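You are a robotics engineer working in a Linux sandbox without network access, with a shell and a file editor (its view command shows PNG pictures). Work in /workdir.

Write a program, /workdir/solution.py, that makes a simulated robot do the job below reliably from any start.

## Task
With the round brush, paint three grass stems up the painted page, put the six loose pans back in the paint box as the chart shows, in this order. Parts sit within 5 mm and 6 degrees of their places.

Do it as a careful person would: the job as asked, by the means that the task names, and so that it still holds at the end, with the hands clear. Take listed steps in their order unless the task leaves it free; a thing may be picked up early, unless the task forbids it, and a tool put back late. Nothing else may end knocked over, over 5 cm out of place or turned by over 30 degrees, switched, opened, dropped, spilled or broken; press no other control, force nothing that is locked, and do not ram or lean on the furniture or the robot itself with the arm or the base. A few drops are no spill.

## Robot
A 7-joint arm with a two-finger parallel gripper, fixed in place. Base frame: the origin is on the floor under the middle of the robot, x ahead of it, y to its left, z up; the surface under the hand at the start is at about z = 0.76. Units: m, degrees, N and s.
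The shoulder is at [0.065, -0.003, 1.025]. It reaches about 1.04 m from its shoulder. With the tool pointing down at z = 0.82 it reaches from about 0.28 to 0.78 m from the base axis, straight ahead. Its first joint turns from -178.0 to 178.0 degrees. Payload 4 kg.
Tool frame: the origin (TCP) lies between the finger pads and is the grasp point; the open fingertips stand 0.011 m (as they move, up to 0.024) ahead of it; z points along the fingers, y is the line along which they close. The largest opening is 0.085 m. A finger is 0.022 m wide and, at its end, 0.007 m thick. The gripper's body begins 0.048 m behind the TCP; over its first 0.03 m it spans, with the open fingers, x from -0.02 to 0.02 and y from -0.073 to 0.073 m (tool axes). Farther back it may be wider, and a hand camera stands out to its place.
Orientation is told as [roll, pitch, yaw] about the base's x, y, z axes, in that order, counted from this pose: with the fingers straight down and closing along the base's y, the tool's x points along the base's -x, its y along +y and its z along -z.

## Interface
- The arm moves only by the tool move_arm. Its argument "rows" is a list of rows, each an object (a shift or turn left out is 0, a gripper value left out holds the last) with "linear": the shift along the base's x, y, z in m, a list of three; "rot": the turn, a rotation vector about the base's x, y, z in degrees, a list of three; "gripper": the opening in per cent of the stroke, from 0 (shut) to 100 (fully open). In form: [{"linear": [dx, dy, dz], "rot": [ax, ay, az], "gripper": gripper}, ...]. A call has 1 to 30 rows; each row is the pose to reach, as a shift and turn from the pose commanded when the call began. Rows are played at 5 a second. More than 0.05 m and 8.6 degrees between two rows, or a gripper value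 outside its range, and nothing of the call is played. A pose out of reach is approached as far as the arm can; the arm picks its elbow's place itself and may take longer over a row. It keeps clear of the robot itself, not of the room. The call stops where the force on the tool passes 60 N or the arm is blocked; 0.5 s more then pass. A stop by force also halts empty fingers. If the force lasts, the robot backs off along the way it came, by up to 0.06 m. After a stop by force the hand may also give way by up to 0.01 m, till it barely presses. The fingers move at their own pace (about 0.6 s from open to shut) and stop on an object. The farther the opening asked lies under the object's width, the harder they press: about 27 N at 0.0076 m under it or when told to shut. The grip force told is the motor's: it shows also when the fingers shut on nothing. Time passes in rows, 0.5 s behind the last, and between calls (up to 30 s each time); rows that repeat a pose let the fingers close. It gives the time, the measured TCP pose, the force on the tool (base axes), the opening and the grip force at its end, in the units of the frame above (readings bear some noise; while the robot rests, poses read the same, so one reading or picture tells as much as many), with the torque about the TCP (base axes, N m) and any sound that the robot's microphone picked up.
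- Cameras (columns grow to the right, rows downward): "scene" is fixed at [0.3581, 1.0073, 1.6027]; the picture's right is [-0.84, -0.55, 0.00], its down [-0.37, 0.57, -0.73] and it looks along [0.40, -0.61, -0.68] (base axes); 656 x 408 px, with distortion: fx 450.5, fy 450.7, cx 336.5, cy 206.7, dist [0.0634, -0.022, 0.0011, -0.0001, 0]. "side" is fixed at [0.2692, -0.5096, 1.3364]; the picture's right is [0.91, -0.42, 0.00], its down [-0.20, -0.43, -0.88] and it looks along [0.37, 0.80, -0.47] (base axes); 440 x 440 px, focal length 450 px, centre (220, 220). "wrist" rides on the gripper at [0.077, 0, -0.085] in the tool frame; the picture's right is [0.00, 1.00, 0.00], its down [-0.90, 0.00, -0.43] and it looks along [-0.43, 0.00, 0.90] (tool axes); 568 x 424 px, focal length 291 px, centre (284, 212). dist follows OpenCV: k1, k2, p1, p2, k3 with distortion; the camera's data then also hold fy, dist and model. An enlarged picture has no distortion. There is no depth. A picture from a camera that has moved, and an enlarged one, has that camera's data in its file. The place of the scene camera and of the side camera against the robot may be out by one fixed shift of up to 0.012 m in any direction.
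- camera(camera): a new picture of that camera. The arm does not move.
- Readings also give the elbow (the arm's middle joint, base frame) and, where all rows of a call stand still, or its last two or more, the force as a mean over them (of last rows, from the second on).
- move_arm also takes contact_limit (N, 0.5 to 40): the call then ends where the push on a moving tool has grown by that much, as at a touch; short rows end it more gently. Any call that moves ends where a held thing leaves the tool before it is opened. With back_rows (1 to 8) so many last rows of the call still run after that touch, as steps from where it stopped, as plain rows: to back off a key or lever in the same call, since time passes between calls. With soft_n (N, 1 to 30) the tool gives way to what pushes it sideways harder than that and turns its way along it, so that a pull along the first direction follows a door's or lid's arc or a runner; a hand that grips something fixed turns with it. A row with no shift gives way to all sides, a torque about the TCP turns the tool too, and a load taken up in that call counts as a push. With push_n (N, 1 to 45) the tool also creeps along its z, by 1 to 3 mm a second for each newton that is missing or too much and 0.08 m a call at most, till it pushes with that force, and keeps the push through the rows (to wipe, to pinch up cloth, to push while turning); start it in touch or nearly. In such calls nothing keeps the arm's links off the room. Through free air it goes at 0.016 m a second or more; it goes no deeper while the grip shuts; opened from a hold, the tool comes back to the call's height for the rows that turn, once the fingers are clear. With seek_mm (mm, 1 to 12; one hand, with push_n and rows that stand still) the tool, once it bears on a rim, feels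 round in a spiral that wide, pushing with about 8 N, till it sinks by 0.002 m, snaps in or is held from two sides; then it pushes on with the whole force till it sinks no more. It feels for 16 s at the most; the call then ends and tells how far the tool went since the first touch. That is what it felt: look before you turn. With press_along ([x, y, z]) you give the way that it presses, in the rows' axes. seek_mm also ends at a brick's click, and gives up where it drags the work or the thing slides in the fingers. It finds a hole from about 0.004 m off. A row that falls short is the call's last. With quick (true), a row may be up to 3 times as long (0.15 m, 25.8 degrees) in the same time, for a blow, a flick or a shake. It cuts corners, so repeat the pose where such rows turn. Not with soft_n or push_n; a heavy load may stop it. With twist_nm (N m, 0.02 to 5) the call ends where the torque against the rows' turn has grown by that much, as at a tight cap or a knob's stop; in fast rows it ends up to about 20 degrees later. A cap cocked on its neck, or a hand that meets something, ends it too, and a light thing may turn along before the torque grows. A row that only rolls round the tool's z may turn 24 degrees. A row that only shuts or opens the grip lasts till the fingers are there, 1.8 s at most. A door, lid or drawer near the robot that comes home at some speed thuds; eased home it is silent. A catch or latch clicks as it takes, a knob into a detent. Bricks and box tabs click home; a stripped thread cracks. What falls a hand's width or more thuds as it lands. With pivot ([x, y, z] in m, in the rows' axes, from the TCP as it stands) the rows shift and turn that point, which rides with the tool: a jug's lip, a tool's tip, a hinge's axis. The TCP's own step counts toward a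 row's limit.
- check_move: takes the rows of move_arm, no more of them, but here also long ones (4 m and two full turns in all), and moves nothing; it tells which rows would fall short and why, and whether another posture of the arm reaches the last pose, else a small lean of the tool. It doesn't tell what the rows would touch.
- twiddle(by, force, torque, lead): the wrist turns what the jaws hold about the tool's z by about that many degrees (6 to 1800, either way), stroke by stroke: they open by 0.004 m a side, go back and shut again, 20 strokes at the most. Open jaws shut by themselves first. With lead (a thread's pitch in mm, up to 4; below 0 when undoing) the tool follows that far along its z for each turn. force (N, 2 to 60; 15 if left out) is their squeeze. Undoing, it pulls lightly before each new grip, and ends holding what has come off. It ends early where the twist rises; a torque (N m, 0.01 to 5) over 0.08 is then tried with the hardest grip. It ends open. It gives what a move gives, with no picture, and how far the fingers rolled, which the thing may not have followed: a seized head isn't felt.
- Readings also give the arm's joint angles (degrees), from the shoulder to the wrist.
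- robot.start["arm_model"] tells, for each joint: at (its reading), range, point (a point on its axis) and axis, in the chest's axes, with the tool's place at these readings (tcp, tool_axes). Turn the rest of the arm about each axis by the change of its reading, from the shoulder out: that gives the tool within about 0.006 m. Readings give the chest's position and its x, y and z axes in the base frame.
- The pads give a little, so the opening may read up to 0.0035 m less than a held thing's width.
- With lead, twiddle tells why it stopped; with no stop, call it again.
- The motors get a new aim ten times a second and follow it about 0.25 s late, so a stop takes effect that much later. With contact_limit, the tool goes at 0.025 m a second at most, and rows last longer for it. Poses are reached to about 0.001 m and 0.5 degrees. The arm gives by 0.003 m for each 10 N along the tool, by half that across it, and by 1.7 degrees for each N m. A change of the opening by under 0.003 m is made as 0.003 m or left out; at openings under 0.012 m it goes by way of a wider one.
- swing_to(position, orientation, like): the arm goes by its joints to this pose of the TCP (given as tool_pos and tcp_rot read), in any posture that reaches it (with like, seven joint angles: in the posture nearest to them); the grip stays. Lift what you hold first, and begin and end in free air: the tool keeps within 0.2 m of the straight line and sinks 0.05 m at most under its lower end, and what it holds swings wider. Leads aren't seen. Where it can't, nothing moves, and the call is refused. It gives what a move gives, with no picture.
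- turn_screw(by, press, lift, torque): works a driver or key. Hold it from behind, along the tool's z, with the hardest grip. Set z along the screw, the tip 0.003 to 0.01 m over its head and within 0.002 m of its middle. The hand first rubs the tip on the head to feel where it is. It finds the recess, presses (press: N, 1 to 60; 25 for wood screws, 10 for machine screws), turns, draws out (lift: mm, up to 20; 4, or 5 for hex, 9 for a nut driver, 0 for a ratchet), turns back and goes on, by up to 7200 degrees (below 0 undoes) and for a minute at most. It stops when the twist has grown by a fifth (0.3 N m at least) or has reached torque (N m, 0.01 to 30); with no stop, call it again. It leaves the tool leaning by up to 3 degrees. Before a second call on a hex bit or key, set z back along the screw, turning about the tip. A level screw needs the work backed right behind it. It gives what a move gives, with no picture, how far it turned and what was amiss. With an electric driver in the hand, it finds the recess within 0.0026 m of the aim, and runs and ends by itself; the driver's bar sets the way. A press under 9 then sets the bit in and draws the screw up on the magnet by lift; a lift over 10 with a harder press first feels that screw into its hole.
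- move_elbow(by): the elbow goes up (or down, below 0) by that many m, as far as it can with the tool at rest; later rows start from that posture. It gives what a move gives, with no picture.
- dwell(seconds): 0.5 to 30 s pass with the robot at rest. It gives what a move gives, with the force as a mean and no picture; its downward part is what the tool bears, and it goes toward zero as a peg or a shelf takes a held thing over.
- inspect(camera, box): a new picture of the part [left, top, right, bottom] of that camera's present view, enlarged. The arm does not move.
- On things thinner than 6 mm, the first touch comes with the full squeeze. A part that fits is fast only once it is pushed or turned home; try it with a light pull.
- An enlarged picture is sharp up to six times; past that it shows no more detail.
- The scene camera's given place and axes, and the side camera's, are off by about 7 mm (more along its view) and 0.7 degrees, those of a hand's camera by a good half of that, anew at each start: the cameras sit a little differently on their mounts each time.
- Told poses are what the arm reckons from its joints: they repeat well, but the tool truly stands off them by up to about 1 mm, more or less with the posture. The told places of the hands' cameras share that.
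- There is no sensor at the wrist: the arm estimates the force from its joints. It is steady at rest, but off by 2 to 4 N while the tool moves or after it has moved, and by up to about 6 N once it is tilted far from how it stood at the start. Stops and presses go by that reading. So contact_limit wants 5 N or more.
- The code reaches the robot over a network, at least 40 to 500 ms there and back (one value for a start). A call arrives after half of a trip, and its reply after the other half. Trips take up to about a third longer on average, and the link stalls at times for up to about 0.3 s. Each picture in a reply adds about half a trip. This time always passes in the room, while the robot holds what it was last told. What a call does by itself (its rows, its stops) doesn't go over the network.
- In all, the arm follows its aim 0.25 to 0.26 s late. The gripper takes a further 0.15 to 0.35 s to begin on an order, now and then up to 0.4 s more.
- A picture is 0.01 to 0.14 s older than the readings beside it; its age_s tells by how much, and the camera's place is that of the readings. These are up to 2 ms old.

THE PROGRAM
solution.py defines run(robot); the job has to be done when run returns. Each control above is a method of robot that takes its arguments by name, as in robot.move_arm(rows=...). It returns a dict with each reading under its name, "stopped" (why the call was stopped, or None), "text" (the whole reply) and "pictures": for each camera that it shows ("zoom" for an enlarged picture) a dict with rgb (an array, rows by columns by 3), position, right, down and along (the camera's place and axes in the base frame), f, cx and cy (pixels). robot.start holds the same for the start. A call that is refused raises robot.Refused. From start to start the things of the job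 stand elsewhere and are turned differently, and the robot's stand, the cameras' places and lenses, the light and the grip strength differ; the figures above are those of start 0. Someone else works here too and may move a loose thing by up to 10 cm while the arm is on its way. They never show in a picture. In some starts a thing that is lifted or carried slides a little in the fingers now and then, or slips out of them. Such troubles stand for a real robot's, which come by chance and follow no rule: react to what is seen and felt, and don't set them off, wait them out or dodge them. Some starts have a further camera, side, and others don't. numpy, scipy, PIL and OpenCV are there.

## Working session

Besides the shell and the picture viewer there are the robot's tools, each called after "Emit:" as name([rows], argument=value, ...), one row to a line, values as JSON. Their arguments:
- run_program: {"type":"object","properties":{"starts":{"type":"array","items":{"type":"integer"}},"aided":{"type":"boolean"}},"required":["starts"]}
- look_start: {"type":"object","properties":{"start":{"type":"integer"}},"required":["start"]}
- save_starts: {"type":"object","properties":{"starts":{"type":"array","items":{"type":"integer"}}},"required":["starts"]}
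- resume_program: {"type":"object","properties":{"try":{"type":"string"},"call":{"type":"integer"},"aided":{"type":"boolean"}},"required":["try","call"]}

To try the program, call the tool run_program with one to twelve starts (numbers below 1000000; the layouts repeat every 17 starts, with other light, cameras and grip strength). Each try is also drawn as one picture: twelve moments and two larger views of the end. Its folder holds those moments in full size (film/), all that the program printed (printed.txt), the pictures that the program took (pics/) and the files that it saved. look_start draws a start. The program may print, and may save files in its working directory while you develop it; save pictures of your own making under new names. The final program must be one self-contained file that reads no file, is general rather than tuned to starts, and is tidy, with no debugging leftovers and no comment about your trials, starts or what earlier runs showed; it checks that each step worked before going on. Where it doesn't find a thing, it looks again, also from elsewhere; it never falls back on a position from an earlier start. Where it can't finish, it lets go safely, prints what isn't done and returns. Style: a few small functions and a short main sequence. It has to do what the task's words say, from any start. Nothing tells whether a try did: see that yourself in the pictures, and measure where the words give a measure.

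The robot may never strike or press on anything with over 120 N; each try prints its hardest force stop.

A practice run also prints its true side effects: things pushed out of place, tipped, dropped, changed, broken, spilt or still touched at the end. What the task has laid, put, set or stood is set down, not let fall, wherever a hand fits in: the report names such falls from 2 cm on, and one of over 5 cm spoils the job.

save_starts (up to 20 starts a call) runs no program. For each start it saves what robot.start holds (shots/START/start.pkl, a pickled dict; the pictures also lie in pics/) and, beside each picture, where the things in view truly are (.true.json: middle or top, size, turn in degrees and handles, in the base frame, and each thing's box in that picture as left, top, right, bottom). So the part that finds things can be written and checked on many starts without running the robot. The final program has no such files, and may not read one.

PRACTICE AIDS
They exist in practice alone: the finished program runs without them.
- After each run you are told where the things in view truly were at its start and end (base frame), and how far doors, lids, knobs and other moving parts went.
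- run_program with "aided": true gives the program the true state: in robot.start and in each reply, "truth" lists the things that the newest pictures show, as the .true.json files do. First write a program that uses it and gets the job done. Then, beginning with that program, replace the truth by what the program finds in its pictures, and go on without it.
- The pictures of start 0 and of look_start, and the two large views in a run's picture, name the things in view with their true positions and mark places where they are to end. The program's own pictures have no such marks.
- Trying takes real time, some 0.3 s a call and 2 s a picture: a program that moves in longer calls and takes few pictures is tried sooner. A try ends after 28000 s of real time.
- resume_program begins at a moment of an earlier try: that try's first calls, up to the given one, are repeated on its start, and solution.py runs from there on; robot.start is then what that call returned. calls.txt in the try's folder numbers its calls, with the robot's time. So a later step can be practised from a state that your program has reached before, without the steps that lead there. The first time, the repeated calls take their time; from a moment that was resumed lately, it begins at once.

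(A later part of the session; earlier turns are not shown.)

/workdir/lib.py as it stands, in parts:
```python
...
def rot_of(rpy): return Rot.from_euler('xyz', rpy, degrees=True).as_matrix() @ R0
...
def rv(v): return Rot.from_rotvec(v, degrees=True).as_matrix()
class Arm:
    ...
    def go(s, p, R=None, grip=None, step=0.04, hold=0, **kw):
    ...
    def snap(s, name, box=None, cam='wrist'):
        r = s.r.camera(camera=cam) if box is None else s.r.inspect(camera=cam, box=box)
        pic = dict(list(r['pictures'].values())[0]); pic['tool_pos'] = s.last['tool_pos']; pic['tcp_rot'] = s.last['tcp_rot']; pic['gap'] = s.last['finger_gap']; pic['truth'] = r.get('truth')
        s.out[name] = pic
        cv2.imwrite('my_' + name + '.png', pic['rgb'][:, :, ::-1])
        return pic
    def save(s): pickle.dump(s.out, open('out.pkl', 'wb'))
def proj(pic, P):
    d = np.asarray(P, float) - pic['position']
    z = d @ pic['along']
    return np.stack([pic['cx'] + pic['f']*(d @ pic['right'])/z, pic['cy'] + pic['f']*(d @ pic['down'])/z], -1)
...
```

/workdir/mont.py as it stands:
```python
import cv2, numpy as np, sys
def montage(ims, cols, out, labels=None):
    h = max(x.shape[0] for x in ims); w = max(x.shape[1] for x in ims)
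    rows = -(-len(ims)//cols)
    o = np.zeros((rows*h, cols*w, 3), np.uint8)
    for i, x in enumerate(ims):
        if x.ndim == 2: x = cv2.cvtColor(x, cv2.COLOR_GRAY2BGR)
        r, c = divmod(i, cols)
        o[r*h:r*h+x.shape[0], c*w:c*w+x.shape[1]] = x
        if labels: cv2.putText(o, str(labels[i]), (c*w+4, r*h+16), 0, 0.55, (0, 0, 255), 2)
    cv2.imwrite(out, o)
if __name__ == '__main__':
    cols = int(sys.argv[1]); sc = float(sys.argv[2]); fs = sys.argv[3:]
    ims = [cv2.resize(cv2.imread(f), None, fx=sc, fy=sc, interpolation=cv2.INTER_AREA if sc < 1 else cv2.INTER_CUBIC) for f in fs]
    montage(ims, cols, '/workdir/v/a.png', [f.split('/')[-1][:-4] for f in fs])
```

```bash
cd /workdir; grep '^go' runs/003_start0/printed.txt | cut -c1-200; P=runs/003_start0; python mont.py 2 1 $P/my_brush.png $P/my_page.png $P/my_brush_a.png $P/my_brush_b.png
```

```text
go [0.55 0.45 0.92] [0. 0. 0.] -> [0.5506, 0.4502, 0.92] [0.0, 0.3, 0.0] F [0.4, -1.8, 2.2] gap 0.0852 0.1 q [42.4, 57.1, 0.1, 37.2, -0.3, 85.8, 137.8] t 2.2
go [0.62 0.46 0.95] [  0. -15.   0.] -> [0.6199, 0.4597, 0.9504] [0.1, -15.0, 0.0] F [-1.3, -4.3, -0.2] gap 0.0852 0.1 q [44.8, 56.2, 4.4, 35.5, 6.5, 77.3, 136.5] t 4.4
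go [0.7  0.18 0.86] [ 0.  0. -5.] -> [0.6996, 0.18, 0.8597] [0.2, 0.1, -5.0] F [-0.2, -2.0, 1.0] gap 0.0852 0.1 q [16.2, 58.6, 2.0, 45.2, -1.9, 76.3, 160.3] t 6.9
go [0.56  0.135 0.8  ] [0. 0. 0.] -> [0.5597, 0.1346, 0.7999] [0.0, 0.0, -0.2] F [2.5, -3.0, 1.9] gap 0.0344 0.1 q [10.3, 44.3, -7.7, 90.0, 7.4, 46.2, 158.9] t 9.8
go [0.561 0.136 0.801] [ 0.  0. -0.] -> [0.5606, 0.1354, 0.8008] [0.0, 0.0, -0.2] F [0.6, -3.1, 1.3] gap 0.0344 0.1 q [10.3, 44.4, -7.7, 89.6, 7.4, 46.5, 158.9] t 11.1
go [0.5605 0.1355 0.8005] [ 0.  0. -0.] -> [0.5606, 0.1354, 0.8007] [0.0, 0.0, -0.2] F [2.3, -2.7, 0.1] gap 0.0344 0.0 q [10.3, 44.4, -7.7, 89.7, 7.5, 46.5, 158.8] t 12.0
go [0.5595 0.1345 0.7995] [ 0.  0. -0.] -> [0.5596, 0.1347, 0.7995] [0.0, 0.0, -0.2] F [-0.3, -2.3, 1.4] gap 0.0344 0.0 q [10.3, 44.4, -7.7, 90.0, 7.5, 46.2, 158.8] t 12.8
go [0.559 0.134 0.799] [ 0.  0. -0.] -> [0.5586, 0.1342, 0.7987] [0.0, 0.0, -0.2] F [0.2, -1.4, 1.0] gap 0.0344 0.1 q [10.2, 44.4, -7.7, 90.2, 7.5, 46.0, 158.8] t 13.7
go [0.56  0.135 0.8  ] [ 0.  0. -0.] -> [0.5599, 0.135, 0.8001] [0.0, 0.0, -0.2] F [0.3, -1.9, 0.5] gap 0.0344 0.1 q [10.3, 44.4, -7.8, 89.8, 7.5, 46.3, 158.8] t 14.6
go [0.562 0.137 0.802] [ 0.  0. -0.] -> [0.5617, 0.1374, 0.8018] [0.0, 0.1, -0.1] F [0.8, -3.5, -0.4] gap 0.0344 0.0 q [10.5, 44.4, -7.8, 89.3, 7.5, 46.9, 158.7] t 15.4
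go [0.56  0.135 0.8  ] [ 0.  0. -0.] -> [0.5606, 0.1351, 0.7998] [0.0, 0.0, -0.1] F [0.5, -3.0, 0.8] gap 0.0 21.7 q [10.2, 44.5, -7.8, 89.7, 7.6, 46.4, 158.8] t 16.7
go [0.48  0.135 0.8  ] [ 0.  0. -0.] -> [0.4798, 0.1347, 0.8002] [0.0, -0.2, -0.2] F [0.4, -2.3, -0.5] gap 0.0 22.1 q [11.8, 37.3, -8.6, 106.2, 8.8, 36.9, 154.1] t 18.2
go [0.48  0.135 0.795] [ 0.  0. -0.] -> [0.4799, 0.1352, 0.7951] [0.0, 0.1, -0.1] F [1.5, -1.8, 0.6] gap 0.0 21.8 q [11.8, 38.0, -8.6, 106.1, 8.9, 36.5, 154.1] t 19.5
go [0.48  0.135 0.76 ] [ 0.  0. -0.] -> [0.4797, 0.1349, 0.7837] [0.0, 0.0, -0.1] F [-1.1, -1.4, 3.5] gap 0.0 21.7 q [12.7, 39.2, -7.3, 106.6, 8.1, 34.7, 154.8] t 21.7
go [0.48  0.135 0.795] [ 0.   0.  -0.1] -> [0.4804, 0.1349, 0.7952] [0.0, 0.0, -0.1] F [-1.6, -2.2, 0.0] gap 0.0168 0.1 q [12.4, 38.0, -7.7, 106.1, 8.0, 36.5, 154.9] t 22.9
go [0.48  0.135 0.76 ] [ 0.   0.  -0.1] -> [0.4801, 0.1349, 0.7843] [0.0, 0.1, -0.1] F [0.0, -3.9, 3.1] gap 0.0168 0.0 q [12.5, 39.3, -7.6, 106.5, 8.4, 34.9, 154.5] t 25.1
go [0.48  0.135 0.795] [ 0.   0.1 -0.1] -> [0.4799, 0.1352, 0.7951] [0.0, 0.0, -0.1] F [-0.5, -0.7, 0.4] gap 0.0268 0.0 q [12.2, 38.0, -8.0, 106.2, 8.3, 36.5, 154.6] t 26.4
go [0.48  0.135 0.76 ] [ 0.   0.1 -0.1] -> [0.4803, 0.135, 0.7835] [0.0, 0.1, -0.1] F [-0.1, -2.9, 1.7] gap 0.0268 0.0 q [12.3, 39.3, -7.9, 106.5, 8.8, 34.8, 154.2] t 28.6
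go [0.48  0.135 0.795] [ 0.   0.1 -0.1] -> [0.4798, 0.1348, 0.7945] [0.0, 0.1, -0.1] F [-0.3, -2.7, 0.9] gap 0.034 0.3 q [12.0, 38.1, -8.3, 106.2, 8.7, 36.4, 154.3] t 29.8
go [0.48  0.135 0.76 ] [ 0.   0.1 -0.1] -> [0.4794, 0.1348, 0.783] [0.0, 0.1, -0.1] F [0.4, -2.5, 0.9] gap 0.034 0.1 q [12.0, 39.4, -8.3, 106.7, 9.2, 34.7, 153.9] t 32.4
go [0.48  0.135 0.795] [ 0.   0.1 -0.1] -> [0.4803, 0.1353, 0.7945] [0.0, 0.1, -0.1] F [0.1, -3.2, -0.3] gap 0.044 0.0 q [11.7, 38.1, -8.7, 106.1, 9.0, 36.5, 154.0] t 33.6
go [0.48  0.135 0.76 ] [ 0.   0.1 -0.1] -> [0.4799, 0.1352, 0.7818] [0.0, 0.1, -0.1] F [0.5, -1.4, 0.4] gap 0.044 0.0 q [11.8, 39.6, -8.6, 106.6, 9.6, 34.6, 153.5] t 35.9
go [0.48  0.135 0.795] [ 0.   0.1 -0.1] -> [0.4807, 0.1351, 0.7951] [0.0, 0.1, -0.1] F [-0.2, -1.6, -0.2] gap 0.0508 0.1 q [11.4, 38.2, -9.1, 105.9, 9.4, 36.7, 153.7] t 37.2
go [0.48  0.135 0.76 ] [ 0.   0.1 -0.1] -> [0.481, 0.1349, 0.7805] [0.0, 0.1, -0.1] F [0.7, -3.7, 1.6] gap 0.0508 0.7 q [11.5, 39.9, -9.0, 106.4, 10.0, 34.6, 153.2] t 39.8
go [0.48  0.135 0.795] [ 0.   0.1 -0.1] -> [0.4796, 0.1348, 0.7948] [0.0, 0.1, -0.1] F [1.2, -1.3, 0.3] gap 0.0848 0.1 q [11.1, 38.2, -9.6, 106.2, 9.8, 36.6, 153.3] t 41.1
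go [0.48  0.135 0.76 ] [ 0.   0.1 -0.1] -> [0.4795, 0.1352, 0.7708] [0.0, 0.1, -0.1] F [0.4, -2.1, 3.7] gap 0.0852 0.8 q [11.4, 41.0, -9.1, 106.9, 10.9, 33.1, 152.4] t 44.7
go [0.48  0.135 0.85 ] [ 0.   0.1 -0.1] -> [0.4802, 0.1346, 0.85] [0.1, -0.1, -0.1] F [0.8, -2.1, 0.0] gap 0.0848 0.1 q [8.9, 32.4, -12.6, 103.5, 9.4, 45.0, 153.6] t 45.8
```

View /workdir/v/a.png

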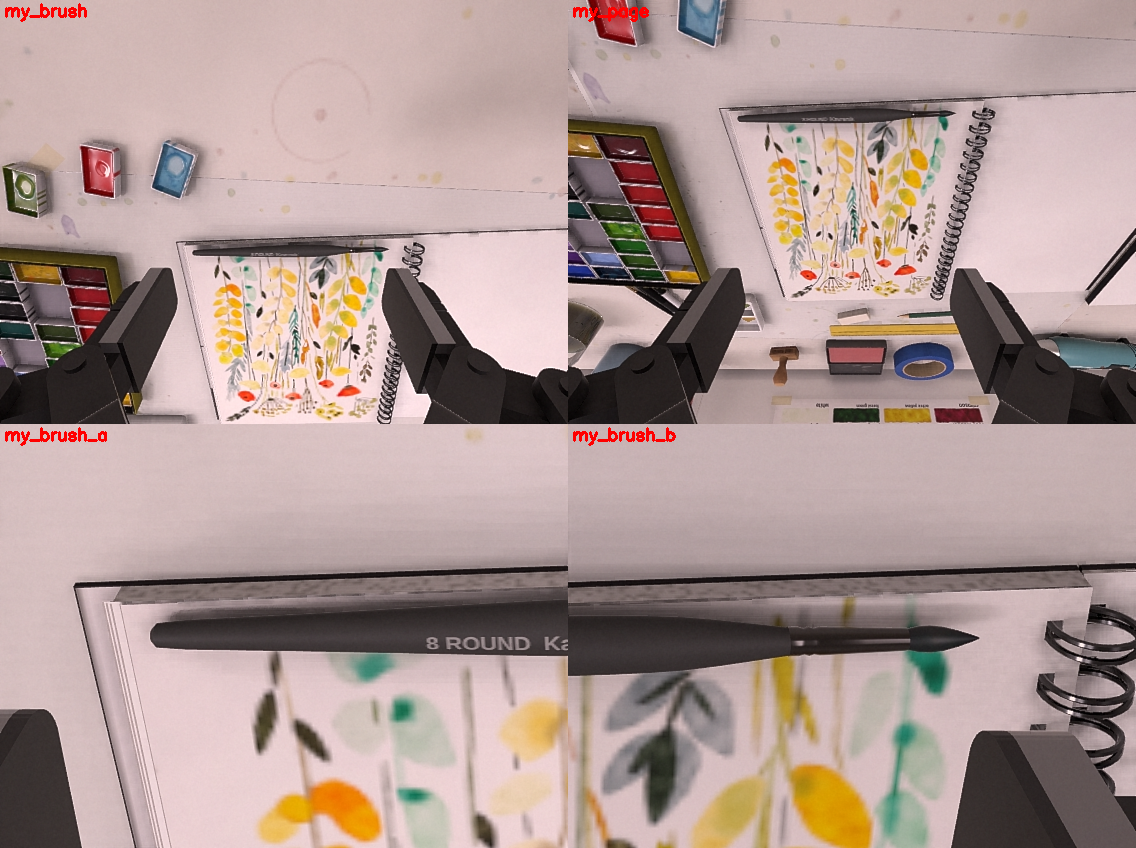

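```bash
cd /workdir; P=runs/003_start0; python mont.py 2 1.1 $P/my_box.png $P/my_gap1.png $P/my_gap2.png $P/my_corner.png $P/my_pan.png $P/my_shut.png
```

```text
(no output)
```

View /workdir/v/a.png

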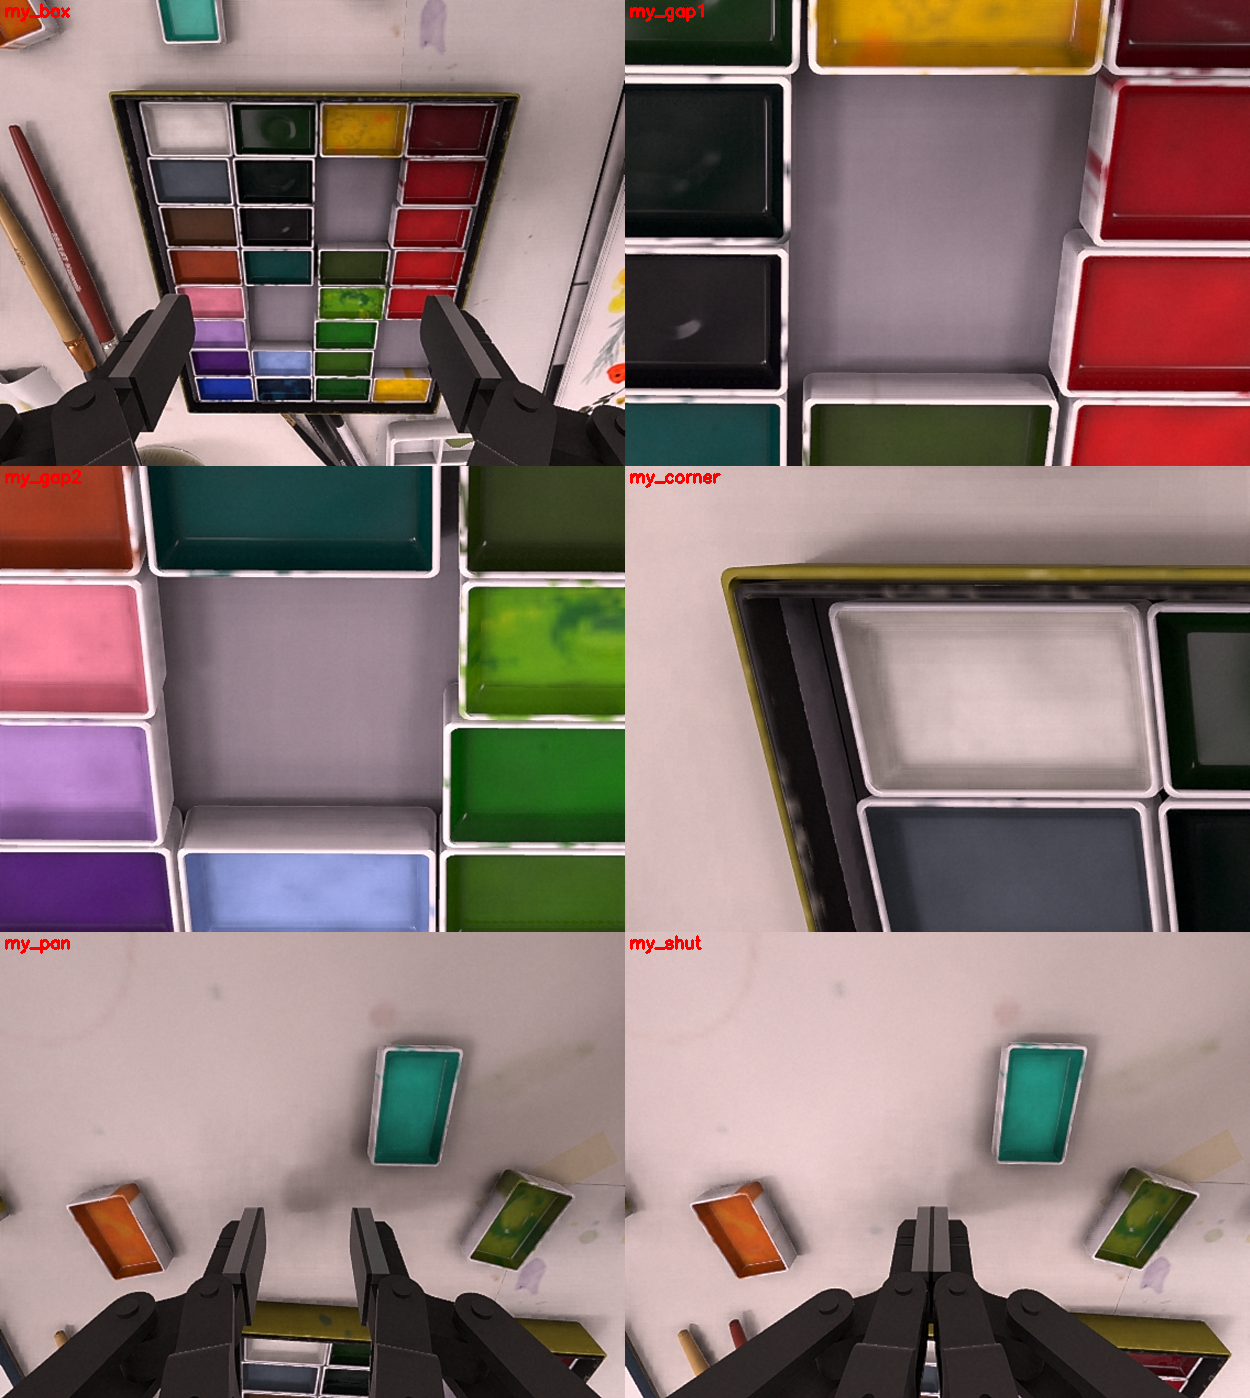

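```bash
cd /workdir; cat > kin.py <<'EOF'
import numpy as np, pickle
from scipy.spatial.transform import Rotation as Rot
from scipy.optimize import least_squares
from lib import *
S = pickle.load(open('/workdir/shots/0/start.pkl','rb')); M = S['arm_model']; CH = np.array(S['chest position'])
AT = np.array(M['at']); PT = np.array(M['point']); AX = np.array(M['axis']); RG = np.array(M['range'])
def fk(q):
    R = np.eye(3); t = np.zeros(3)
    for i in range(7):
        Ri = Rot.from_rotvec(AX[i]/np.linalg.norm(AX[i])*(q[i]-AT[i]), degrees=True).as_matrix()
        t = R @ (PT[i]-Ri@PT[i]) + t; R = R @ Ri
    return R @ np.array(M['tcp']) + t + CH, R @ np.array(M['tool_axes']).T
def ik(p, R, q0=None):
    if q0 is None: q0 = np.array([np.degrees(np.arctan2(p[1], p[0]-.06)), 50, 0, 55, 0, 60, 30.])
    def res(q):
        a, b = fk(q)
        return np.r_[(a-p)*1000, Rot.from_matrix(b@R.T).as_rotvec(degrees=True)*5, 0.002*q[2]]
    r = least_squares(res, np.clip(q0, RG[:,0]+.1, RG[:,1]-.1), bounds=(RG[:,0], RG[:,1]))
    return r.x, np.linalg.norm(r.fun[:6])
if __name__ == '__main__':
    print(fk([21.1, 43.4, 3.9, 59.6, -3.0, 77.2, 162.5]))
    for p in ([0.635,0.515,0.788],[0.566,0.57,0.788],[0.621,0.476,0.788]):
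        for t in (0,10,15,20):
            for nm,R in (('pitch',rv([0,-t,0])@rot_of([0,0,-90])),('roll',rv([t,0,0])@rot_of([0,0,-90]))):
                q,e = ik(np.array(p),R); print(p,nm,t,q.round(0),round(e,1))
    for p in ([0.816,0.238,0.795],[0.816,0.288,0.795],[0.766,0.338,0.795],[0.78,0.2,0.795]):
        for t in (0,5,10,15):
            q,e = ik(np.array(p),rv([0,-t,0])@rot_of([0,0,175])); print(p,t,q.round(0),round(e,1))
EOF
python kin.py
```

```text
(array([0.6207997 , 0.19958222, 0.95013837]), array([[-0.99999428, -0.0015658 , -0.00321778],
       [-0.00157661,  0.99999347,  0.00341558],
       [ 0.00321272,  0.00342004, -0.99998921]]))
[0.635, 0.515, 0.788] pitch 0 [  44.   84.  137.    2. -137.   93.   47.] 27.1
[0.635, 0.515, 0.788] roll 0 [  44.   84.  137.    2. -137.   93.   47.] 27.1
[0.635, 0.515, 0.788] pitch 10 [  47.   84.  113.    2. -105.   89.   46.] 0.3
[0.635, 0.515, 0.788] roll 10 [  41.   85.  134.    2. -142.   90.   50.] 3.3
[0.635, 0.515, 0.788] pitch 15 [46. 74.  0. 26. 11. 70. 41.] 0.0
[0.635, 0.515, 0.788] roll 15 [ 37.  76.  -0.  20. -12.  74.  55.] 0.0
[0.635, 0.515, 0.788] pitch 20 [48. 70.  0. 37. 17. 61. 36.] 0.0
[0.635, 0.515, 0.788] roll 20 [ 35.  72.  -0.  32. -18.  65.  61.] 0.0
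[0.566, 0.57, 0.788] pitch 0 [  51.   84.  137.    2. -136.   94.   41.] 20.6
[0.566, 0.57, 0.788] roll 0 [  51.   84.  137.    2. -136.   94.   41.] 20.6
[0.566, 0.57, 0.788] pitch 10 [51. 79.  0. 12.  8. 82. 38.] 0.0
[0.566, 0.57, 0.788] roll 10 [45. 77.  0. 18. -7. 78. 46.] 0.0
[0.566, 0.57, 0.788] pitch 15 [53. 73.  0. 28. 13. 70. 34.] 0.0
[0.566, 0.57, 0.788] roll 15 [ 44.  71.  -0.  32. -12.  67.  50.] 0.0
[0.566, 0.57, 0.788] pitch 20 [55. 70.  0. 37. 18. 63. 28.] 0.0
[0.566, 0.57, 0.788] roll 20 [ 42.  68.  -0.  41. -17.  58.  55.] 0.0
[0.621, 0.476, 0.788] pitch 0 [  43.   84.  133.    2. -133.   97.   49.] 2.6
[0.621, 0.476, 0.788] roll 0 [  43.   84.  133.    2. -133.   97.   49.] 2.6
[0.621, 0.476, 0.788] pitch 10 [43. 69.  0. 36.  7. 67. 45.] 0.0
[0.621, 0.476, 0.788] roll 10 [37. 70. -0. 33. -8. 71. 56.] 0.0
[0.621, 0.476, 0.788] pitch 15 [45. 66.  0. 45. 12. 59. 40.] 0.0
[0.621, 0.476, 0.788] roll 15 [ 35.  67.  -0.  41. -14.  63.  60.] 0.0
[0.621, 0.476, 0.788] pitch 20 [46. 63.  0. 53. 18. 52. 34.] 0.0
[0.621, 0.476, 0.788] roll 20 [ 33.  65.  -0.  47. -20.  58.  66.] 0.0
[0.816, 0.238, 0.795] 0 [  20.   84.  137.    2. -137.   91.  -23.] 41.6
[0.816, 0.238, 0.795] 5 [  20.   84.  137.    2. -135.   89.  -24.] 24.2
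[0.816, 0.238, 0.795] 10 [  21.   84.  136.    2. -132.   87.  -24.] 6.8
[0.816, 0.238, 0.795] 15 [ 19.  74.   0.  23.   5.  68. -26.] 0.0
[0.816, 0.288, 0.795] 0 [  23.   84.  137.    2. -137.   89.  -27.] 52.7
[0.816, 0.288, 0.795] 5 [  24.   84.  137.    2. -135.   87.  -27.] 35.6
[0.816, 0.288, 0.795] 10 [  24.   84.  137.    2. -132.   85.  -28.] 18.6
[0.816, 0.288, 0.795] 15 [  25.   84.  132.    2. -126.   83.  -29.] 1.8
[0.766, 0.338, 0.795] 0 [  28.   84.  137.    2. -137.   92.  -31.] 35.0
[0.766, 0.338, 0.795] 5 [  29.   84.  137.    2. -134.   90.  -32.] 18.5
[0.766, 0.338, 0.795] 10 [  30.   84.  133.    2. -128.   88.  -33.] 2.1
[0.766, 0.338, 0.795] 15 [ 28.  73.   0.  27.   8.  67. -35.] 0.0
[0.78, 0.2, 0.795] 0 [  18.   84.  136.    2. -136.   96.  -21.] 11.0
[0.78, 0.2, 0.795] 5 [ 16.  76.   0.  19.   1.  81. -21.] 0.0
[0.78, 0.2, 0.795] 10 [ 17.  69.   0.  36.   3.  66. -23.] 0.0
[0.78, 0.2, 0.795] 15 [ 17.  64.   0.  48.   5.  54. -25.] 0.0
```

```bash
cd /workdir; cat > t1.py <<'EOF'
from kin import *
tilt=20
b=np.array([np.cos(np.radians(tilt)),0,np.sin(np.radians(tilt))])
tip=0.075*b+np.array([0,0,0.017])
for a,roll in ((45,25),(50,25),(50,35),(55,30)):
  for (px,py) in ((0.773,0.499),(0.705,0.549),(0.648,0.376),(0.768,0.35)):
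    az=np.degrees(np.arctan2(py,px-0.06))
    R=rot_of([0,-a,az])@rv([0,0,roll])
    print('a',a,'roll',roll,'page',px,py,'b',(R@b).round(2),'cam z',(R@(np.array([.077,0,-.085])-tip))[2].round(3))
    for dx,dy in ((-0.115,-0.05),(0.035,0.05)):
        p=np.array([px+dx,py+dy,0.769])-R@tip
        q,e=ik(p,R,np.array([az,50,0,70,0,20,140.])); print('    ',p.round(3),q.round(0),round(e,1))
EOF
python t1.py
cat > ortho.py <<'EOF'
import numpy as np, cv2
from lib import proj
def ortho(pic, c, z, yaw, size, res):
    """top view: picture up = +x (turned by yaw), left = +y"""
    w, h = int(size[1]/res), int(size[0]/res)
    a = np.radians(yaw); ex = np.array([np.cos(a), np.sin(a), 0]); ey = np.array([-np.sin(a), np.cos(a), 0])
    u, v = np.meshgrid(np.arange(w), np.arange(h))
    P = np.array([c[0], c[1], z]) + ((h/2-v)*res)[..., None]*ex + ((w/2-u)*res)[..., None]*ey
    m = proj(pic, P).astype(np.float32) - 0.5
    return cv2.remap(pic['rgb'][:, :, ::-1], m[..., 0], m[..., 1], cv2.INTER_CUBIC)
EOF
python -c "
import pickle,cv2
from ortho import *
s=pickle.load(open('shots/10/start.pkl','rb'))
cv2.imwrite('v/a.png',ortho(s['pictures']['scene'],[0.8,0.1],0.76,0,(0.75,1.1),0.0011))
"
```

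```text
a 45 roll 25 page 0.773 0.499 b [-0.52  0.12 -0.84] cam z 0.086
     [0.687 0.433 0.844] [ 34.  51.  -0.  85.  20.  -1. 135.] 0.0
     [0.837 0.533 0.844] [ 34.  79.  -0.  19.  -1.  37. 156.] 0.0
a 45 roll 25 page 0.705 0.549 b [-0.53  0.07 -0.84] cam z 0.086
     [0.621 0.486 0.844] [ 41.  49.   0.  90.  -6.  -4. 160.] 0.0
     [0.771 0.586 0.844] [ 39.  72.  -0.  34.  -2.  29. 158.] 0.0
a 45 roll 25 page 0.648 0.376 b [-0.52  0.14 -0.84] cam z 0.086
     [0.562 0.309 0.844] [ 31.  38.   0. 121.   3. -24. 153.] 0.0
     [0.712 0.409 0.844] [32. 52. -0. 84. 69. -1. 87.] 0.0
a 45 roll 25 page 0.768 0.35 b [-0.5   0.2  -0.84] cam z 0.086
     [0.68  0.28  0.844] [ 23.  44.   0. 103.  10. -13. 147.] 0.0
     [0.83  0.38  0.844] [ 26.  62.  -0.  59.  -1.  14. 156.] 0.0
a 50 roll 25 page 0.773 0.499 b [-0.46  0.16 -0.87] cam z 0.078
     [0.682 0.429 0.845] [ 34.  51.   0.  91.   3. -12. 153.] 0.0
     [0.832 0.529 0.845] [ 34.  73.  -0.  36.  -2.  21. 157.] 0.0
a 50 roll 25 page 0.705 0.549 b [-0.47  0.12 -0.87] cam z 0.078
     [0.616 0.482 0.845] [ 41.  49.   0.  96.  -2. -15. 156.] 0.0
     [0.766 0.582 0.845] [ 39.  69.  -0.  46.  -4.  15. 160.] 0.0
a 50 roll 25 page 0.648 0.376 b [-0.45  0.18 -0.87] cam z 0.078
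     [0.556 0.305 0.845] [ 31.  40.  -0. 126.   2. -36. 154.] 0.0
     [0.706 0.405 0.845] [ 32.  51.   0.  90.   4. -11. 152.] 0.0
a 50 roll 25 page 0.768 0.35 b [-0.43  0.23 -0.87] cam z 0.078
     [0.674 0.277 0.845] [ 23.  45.   0. 109.   6. -23. 151.] 0.0
     [0.824 0.377 0.845] [ 26.  60.  -0.  67.  -3.   3. 158.] 0.0
a 50 roll 35 page 0.773 0.499 b [-0.5   0.31 -0.81] cam z 0.078
     [0.685 0.418 0.841] [ 33.  51.  -0.  92.   6. -13. 140.] 0.0
     [0.835 0.518 0.841] [ 33.  73.  -0.  38.  -4.  19. 150.] 0.0
a 50 roll 35 page 0.705 0.549 b [-0.53  0.26 -0.81] cam z 0.078
     [0.62  0.471 0.841] [ 40.  49.   0.  97.   2. -16. 144.] 0.0
     [0.77  0.571 0.841] [ 38.  69.  -0.  48.  -7.  14. 153.] 0.0
a 50 roll 35 page 0.648 0.376 b [-0.49  0.33 -0.81] cam z 0.078
     [0.559 0.294 0.841] [ 29.  40.  -0. 127.   5. -37. 144.] 0.0
     [0.709 0.394 0.841] [ 31.  51.  -0.  91.   7. -12. 139.] 0.0
a 50 roll 35 page 0.768 0.35 b [-0.45  0.38 -0.81] cam z 0.078
     [0.675 0.266 0.841] [ 22.  45.  -0. 109.   9. -24. 140.] 0.0
     [0.825 0.366 0.841] [ 25.  60.  -0.  68. -29.   2. 175.] 0.0
a 55 roll 30 page 0.773 0.499 b [-0.42  0.28 -0.86] cam z 0.069
     [0.678 0.42  0.843] [ 34.  51.   0.  97.   3. -23. 148.] 0.0
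     [0.828 0.52  0.843] [ 34.  70.  -0.  47.  -9.   7. 159.] 0.0
a 55 roll 30 page 0.705 0.549 b [-0.45  0.24 -0.86] cam z 0.069
     [0.613 0.472 0.843] [ 40.  50.   0. 101.   0. -26. 150.] 0.0
     [0.763 0.572 0.843] [ 38.  67.  -1.  55. -23.   3. 175.] 0.0
a 55 roll 30 page 0.648 0.376 b [-0.41  0.3  -0.86] cam z 0.069
     [0.552 0.296 0.843] [ 30.  43.  -0. 131.   3. -49. 150.] 0.0
     [0.702 0.396 0.843] [ 31.  52.   0.  95.   3. -22. 148.] 0.0
a 55 roll 30 page 0.768 0.35 b [-0.38  0.34 -0.86] cam z 0.069
     [0.669 0.268 0.843] [ 22.  46.   0. 114.   6. -35. 147.] 0.0
     [0.819 0.368 0.843] [ 26.  60.   0.  74.   4.  -9. 147.] 0.0
```

View /workdir/v/a.png

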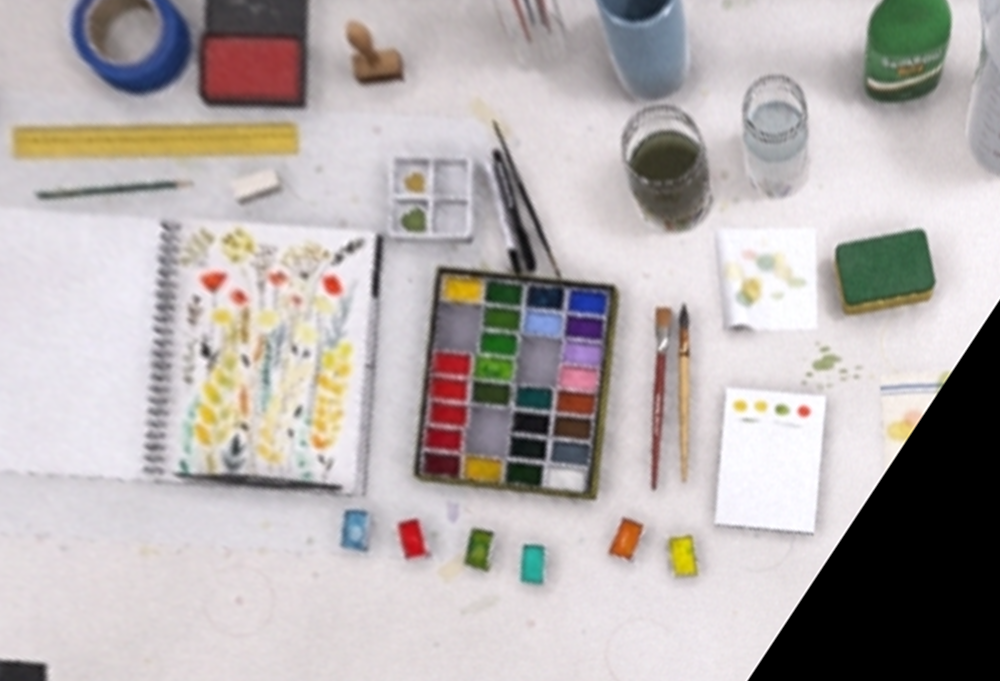

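```bash
cd /workdir; cat > ex3.py <<'EOF'
def truth(r, name):
    return [t for t in r['truth'] if t['name'] == name][0]
def run(robot):
    a = Arm(robot)
    B = truth(robot.start, 'round brush'); PG = truth(robot.start, 'painted page')
    c = np.array(B['centre']); yaw = B['yaw']; d = np.array([np.cos(np.radians(yaw)), np.sin(np.radians(yaw)), 0])
    g = c + 0.015*d
    R = rot_of([0, 20, yaw-180])
    a.go(g + [0, -0.04, 0.14], R)
    w = a.snap('over')
    # lowest finger corner in tool frame
    corner = np.array([-0.011, 0, 0.0235])
    low = R @ corner
    print('corner', low)
    mid = np.array([0, 0, 0.0175])
    p = g - R @ mid; p[2] = 0.7705 - low[2]
    a.go(p + [0, 0, 0.03], R, grip=35, hold=2)
    a.snap('pre')
    a.go(p, R, step=0.008)
    a.snap('at')
    a.go(p, R, grip=0, hold=4)
    a.snap('held')
    tip_t = R.T @ (c + 0.091*d + [0, 0, -0.001] - p)
    print('tip_t', tip_t)
    a.go(p + [0, 0, 0.10], R, step=0.02)
    a.snap('lifted')
    pc = np.array(PG['centre'])
    az = np.degrees(np.arctan2(pc[1], pc[0]-0.06))
    Rp = rot_of([0, -48, az]) @ rv([0, 0, 28])
    s = pc + [-0.11, -0.05, 0]
    a.go(s + [0, 0, 0.05] - Rp @ tip_t, Rp)
    w = a.snap('ready')
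    a.snap('ready_scene', [230, 180, 430, 350], 'scene')
    for h in [0.006, 0.002, 0.0, -0.002]:
        a.go(s + [0, 0, h] - Rp @ tip_t, Rp, step=0.01, hold=2)
        w = a.snap('h%d' % (h*1000), [224, 50, 344, 140])
    a.go(s + [0.14, 0, -0.002] - Rp @ tip_t, Rp, step=0.008)
    a.snap('end', [224, 50, 344, 140])
    a.go(s + [0.14, 0, 0.04] - Rp @ tip_t, Rp, step=0.01)
    a.go(s + [0.0, 0, 0.08] - Rp @ tip_t, Rp)
    w = a.snap('after')
    a.save()
EOF
cat lib.py ex3.py > solution.py
```

```text
(no output)
```

Emit:
run_program(starts=[0], aided=true)

```text
start 0: the program ran to its end; ended at 30 s after 26 calls; force stops 0; side effects: none; picture: runs/004_start0/film.png
truly, at the start (base frame, m): round brush middle [0.621, 0.456, 0.775], turned 92.0 degrees; painted page middle [0.759, 0.466, 0.769], turned to -0.0 degrees (shut 0.0, open 180.0); orange paint pan middle [0.573, 0.05, 0.765], turned 12.0 degrees; scarlet paint pan middle [0.548, 0.296, 0.765], turned -12.0 degrees; olive green paint pan middle [0.566, 0.225, 0.765], turned -17.0 degrees; lemon yellow paint pan middle [0.545, -0.017, 0.765], turned 3.0 degrees; sky blue paint pan middle [0.547, 0.358, 0.765], turned -24.0 degrees; mint green paint pan middle [0.581, 0.135, 0.765], turned -4.0 degrees
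truly, at the end (base frame, m): round brush middle [0.695, 0.397, 0.926], turned 164.0 degrees; painted page middle [0.759, 0.466, 0.769], turned to -0.0 degrees (shut 0.0, open 180.0); orange paint pan middle [0.573, 0.05, 0.765], turned 12.0 degrees; scarlet paint pan middle [0.548, 0.296, 0.765], turned -12.0 degrees; olive green paint pan middle [0.566, 0.225, 0.765], turned -17.0 degrees; lemon yellow paint pan middle [0.545, -0.017, 0.765], turned 3.0 degrees; sky blue paint pan middle [0.547, 0.358, 0.765], turned -24.0 degrees; mint green paint pan middle [0.581, 0.135, 0.765], turned -4.0 degrees; sketchbook middle [0.759, 0.47, 0.769], turned -88.0 degrees; crimson paint pan middle [0.652, 0.255, 0.768], turned -95.0 degrees; rose madder paint pan middle [0.679, 0.254, 0.768], turned -95.0 degrees; carmine paint pan middle [0.706, 0.249, 0.768], turned -95.0 degrees; vermilion paint pan middle [0.734, 0.249, 0.768], turned -95.0 degrees; red paint pan middle [0.761, 0.246, 0.768], turned -95.0 degrees; ochre yellow paint pan middle [0.648, 0.211, 0.768], turned -95.0 degrees; moss green paint pan middle [0.73, 0.203, 0.768], turned -95.0 degrees
truly, parts that move: painted page turns from 0 (shut) to 180 (open) degrees: -0 at the start, -0 to -0 on the way, -0 at the end; sketchbook cover turns from 0 (shut) to 180 (open) degrees: 180 at the start, 180 to 180 on the way, 180 at the end
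go [0.6205 0.431  0.915 ] [ -0.  20. -88.] -> [0.6207, 0.4311, 0.9157] [0.1, 20.1, -88.0] F [-0.3, -3.0, 0.8] gap 0.0852 0.1 q [34.4, 54.6, 12.9, 47.3, -30.2, 71.9, 72.2] t 3.0
corner [ 8.02390194e-05 -2.29774488e-03 -2.58449982e-02]
go [0.6207 0.465  0.8263] [ -0.  20. -88.] -> [0.6206, 0.4647, 0.8257] [-0.1, 20.0, -88.0] F [1.1, -3.1, 0.1] gap 0.0292 0.0 q [36.8, 62.3, 12.9, 47.4, -32.3, 64.2, 73.0] t 4.9
go [0.6207 0.465  0.7963] [ -0.  20. -88.] -> [0.6207, 0.465, 0.7963] [-0.1, 20.0, -88.0] F [0.1, -2.5, -0.7] gap 0.0292 0.1 q [36.6, 64.3, 12.0, 48.6, -32.5, 61.1, 74.2] t 6.7
go [0.6207 0.465  0.7963] [ -0.  20. -88.] -> [0.6208, 0.4649, 0.7964] [-0.1, 20.0, -88.0] F [0.3, -2.5, -0.5] gap 0.0116 26.9 q [36.6, 64.3, 12.0, 48.6, -32.5, 61.0, 74.2] t 9.0
tip_t [ 6.93985913e-02 -5.98437906e-17  4.90380719e-02]
go [0.6207 0.465  0.8963] [ -0.  20. -88.] -> [0.6204, 0.4647, 0.8965] [-0.1, 19.9, -88.0] F [0.9, -3.8, 1.2] gap 0.0116 26.7 q [36.3, 58.8, 12.5, 41.7, -29.6, 72.4, 68.6] t 10.9
go [0.6709 0.3914 0.8973] [ 27.5 -41.   -4.8] -> [0.6707, 0.3913, 0.8971] [27.7, -41.1, -4.9] F [0.6, -3.0, 1.2] gap 0.0116 26.2 q [31.6, 42.3, -0.7, 95.4, 9.5, -5.9, 144.0] t 14.8
go [0.6709 0.3914 0.8533] [ 27.5 -41.   -4.8] -> [0.6708, 0.3912, 0.8531] [27.7, -41.0, -4.9] F [-0.2, -4.6, 1.6] gap 0.0116 26.7 q [32.0, 46.9, 0.0, 96.4, 6.6, -11.5, 146.6] t 17.4
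go [0.6709 0.3914 0.8493] [ 27.5 -41.   -4.8] -> [0.6708, 0.3913, 0.8494] [27.7, -41.0, -4.9] F [1.6, -4.6, 1.6] gap 0.0116 26.9 q [32.0, 47.4, 0.1, 96.4, 6.6, -12.0, 146.5] t 18.9
go [0.6709 0.3914 0.8473] [ 27.5 -41.   -4.8] -> [0.6708, 0.3913, 0.847] [27.7, -41.0, -4.9] F [2.2, -4.3, 2.1] gap 0.0116 27.2 q [32.1, 47.6, 0.2, 96.5, 6.6, -12.2, 146.5] t 20.4
go [0.6709 0.3914 0.8453] [ 27.5 -41.   -4.8] -> [0.6711, 0.3915, 0.8468] [27.9, -41.0, -5.1] F [1.9, -3.4, 5.6] gap 0.0116 26.5 q [32.0, 47.7, 0.0, 96.5, 6.7, -12.5, 146.4] t 21.9
go [0.8109 0.3914 0.8453] [ 27.5 -41.   -4.8] -> [0.8108, 0.391, 0.8453] [27.7, -41.0, -4.9] F [1.7, -2.7, 0.8] gap 0.0116 27.3 q [18.7, 60.9, -13.9, 65.8, 17.5, 6.9, 148.9] t 26.5
go [0.8109 0.3914 0.8873] [ 27.5 -41.   -4.8] -> [0.8112, 0.391, 0.8872] [27.7, -41.0, -4.9] F [1.8, -3.7, -1.2] gap 0.0116 26.6 q [18.6, 57.5, -14.3, 64.7, 13.2, 11.4, 152.7] t 28.4
go [0.6709 0.3914 0.9273] [ 27.5 -41.   -4.8] -> [0.6712, 0.3905, 0.9279] [27.7, -41.1, -4.9] F [1.4, -4.4, 0.5] gap 0.0116 26.7 q [30.7, 39.4, -1.9, 94.0, 11.8, -1.5, 142.1] t 29.9
```

```bash
cd /workdir; P=runs/004_start0; python mont.py 3 0.8 $P/my_over.png $P/my_at.png $P/my_lifted.png $P/my_ready.png $P/my_ready_scene.png $P/my_h2.png $P/my_h-2.png $P/my_end.png $P/my_after.png
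```

```text
(no output)
```

View /workdir/v/a.png

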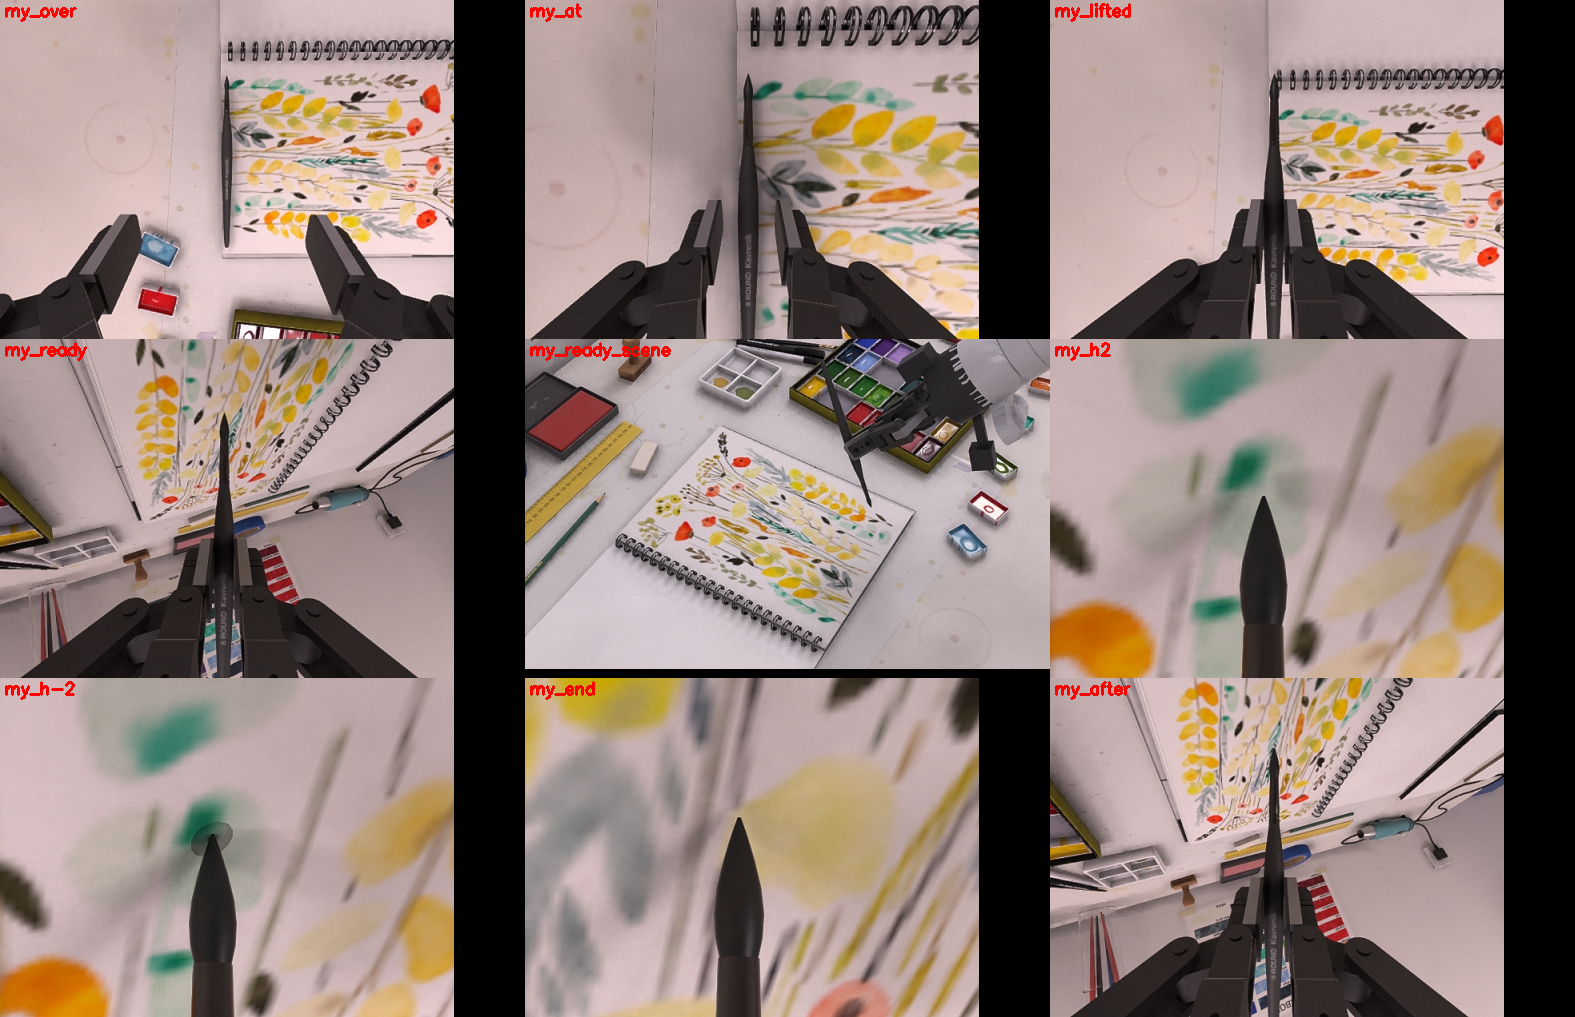

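```bash
cd /workdir; python -c "
import pickle,cv2
from ortho import *
from mont import montage
o=pickle.load(open('runs/004_start0/out.pkl','rb'))
ims=[ortho(o[k],[0.72,0.42],0.769,0,(0.22,0.12),0.0003) for k in ('over','ready','after')]
montage(ims,3,'v/a.png')
"; ls runs/004_start0/film
```

```text
00_0s.png
01_0s.png
02_5s.png
03_5s.png
04_11s.png
05_11s.png
06_17s.png
07_17s.png
08_26s.png
09_26s.png
10_30s.png
11_30s.png
```

View /workdir/v/a.png

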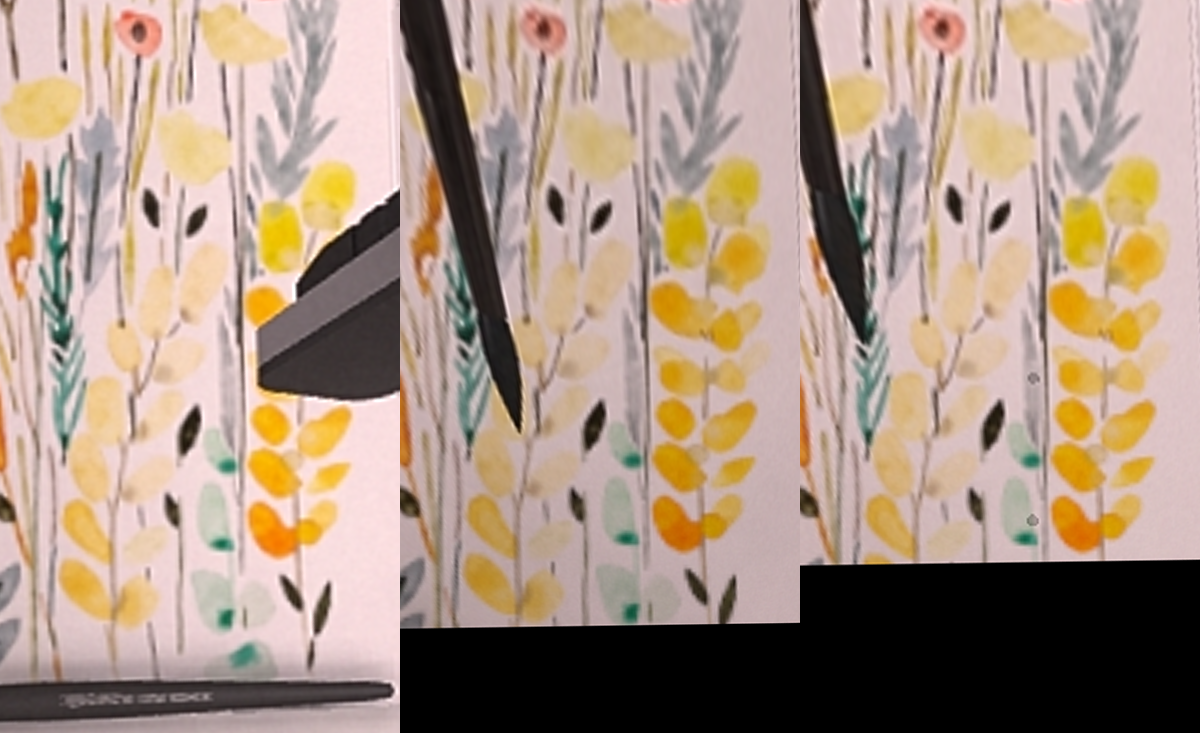

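```bash
cd /workdir; cat runs/004_start0/calls.txt | head -12; cat > ex4.py <<'EOF'
def run(robot):
    a = Arm(robot)
    tip_t = np.array([0.0694, 0, 0.049])
    def pose(P, tilt=55):
        az = np.degrees(np.arctan2(P[1], P[0]-0.06))
        return rot_of([0, -tilt, az]) @ rv([0, 0, 20])
    def tip(P, R, **kw):
        r = a.go(np.array(P) - R @ tip_t, R, **kw)
        print('   tip at', (np.array(r['tool_pos']) + rot_of(r['tcp_rot']) @ tip_t).round(4))
    def dab(i):
        P = np.array([0.66, 0.38 + 0.008*i, 0.769]); R = pose(P)
        tip(P + [0, 0, 0.05], R)
        tip(P + [0, 0, 0.003], R, step=0.02)
        tip(P + [0, 0, -0.005], R, step=0.001, contact_limit=5)
        a.snap('dab%d' % i, [224, 50, 344, 140])
        tip(P + [0, 0, 0.05], R, step=0.02)
    def dip(P, n):
        P = np.array(P); R = pose(P)
        tip(P + [0, 0, 0.05], R)
        tip(P + [0, 0, 0.006], R, step=0.02)
        tip(P + [0, 0, -0.008], R, step=0.001, contact_limit=5)
        robot.dwell(seconds=1.5)
        a.snap('dip' + n, [184, 20, 384, 170])
        tip(P + [0, 0, 0.05], R, step=0.02)
    dab(0)
    dip([0.757, 0.199, 0.770], 'lime')
    dab(1)
    dip([0.784, 0.196, 0.770], 'grass')
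    dab(2)
    P = np.array([0.90, 0.29, 0.83]); tip(P, pose(P)); w = a.snap('palette')
    for t in w['truth']: print(t)
    P = np.array([0.87, 0.0, 0.92]); tip(P, pose(P)); w = a.snap('jars')
    for t in w['truth']: print(t)
    a.save()
EOF
cat lib.py ex4.py > solution.py
```

```text
1 3.0 s move_arm
2 3.2 s camera
3 4.9 s move_arm
4 5.1 s camera
5 6.7 s move_arm
6 6.8 s camera
7 9.0 s move_arm
8 9.2 s camera
9 10.9 s move_arm
10 11.1 s camera
11 14.8 s move_arm
12 14.9 s camera
```

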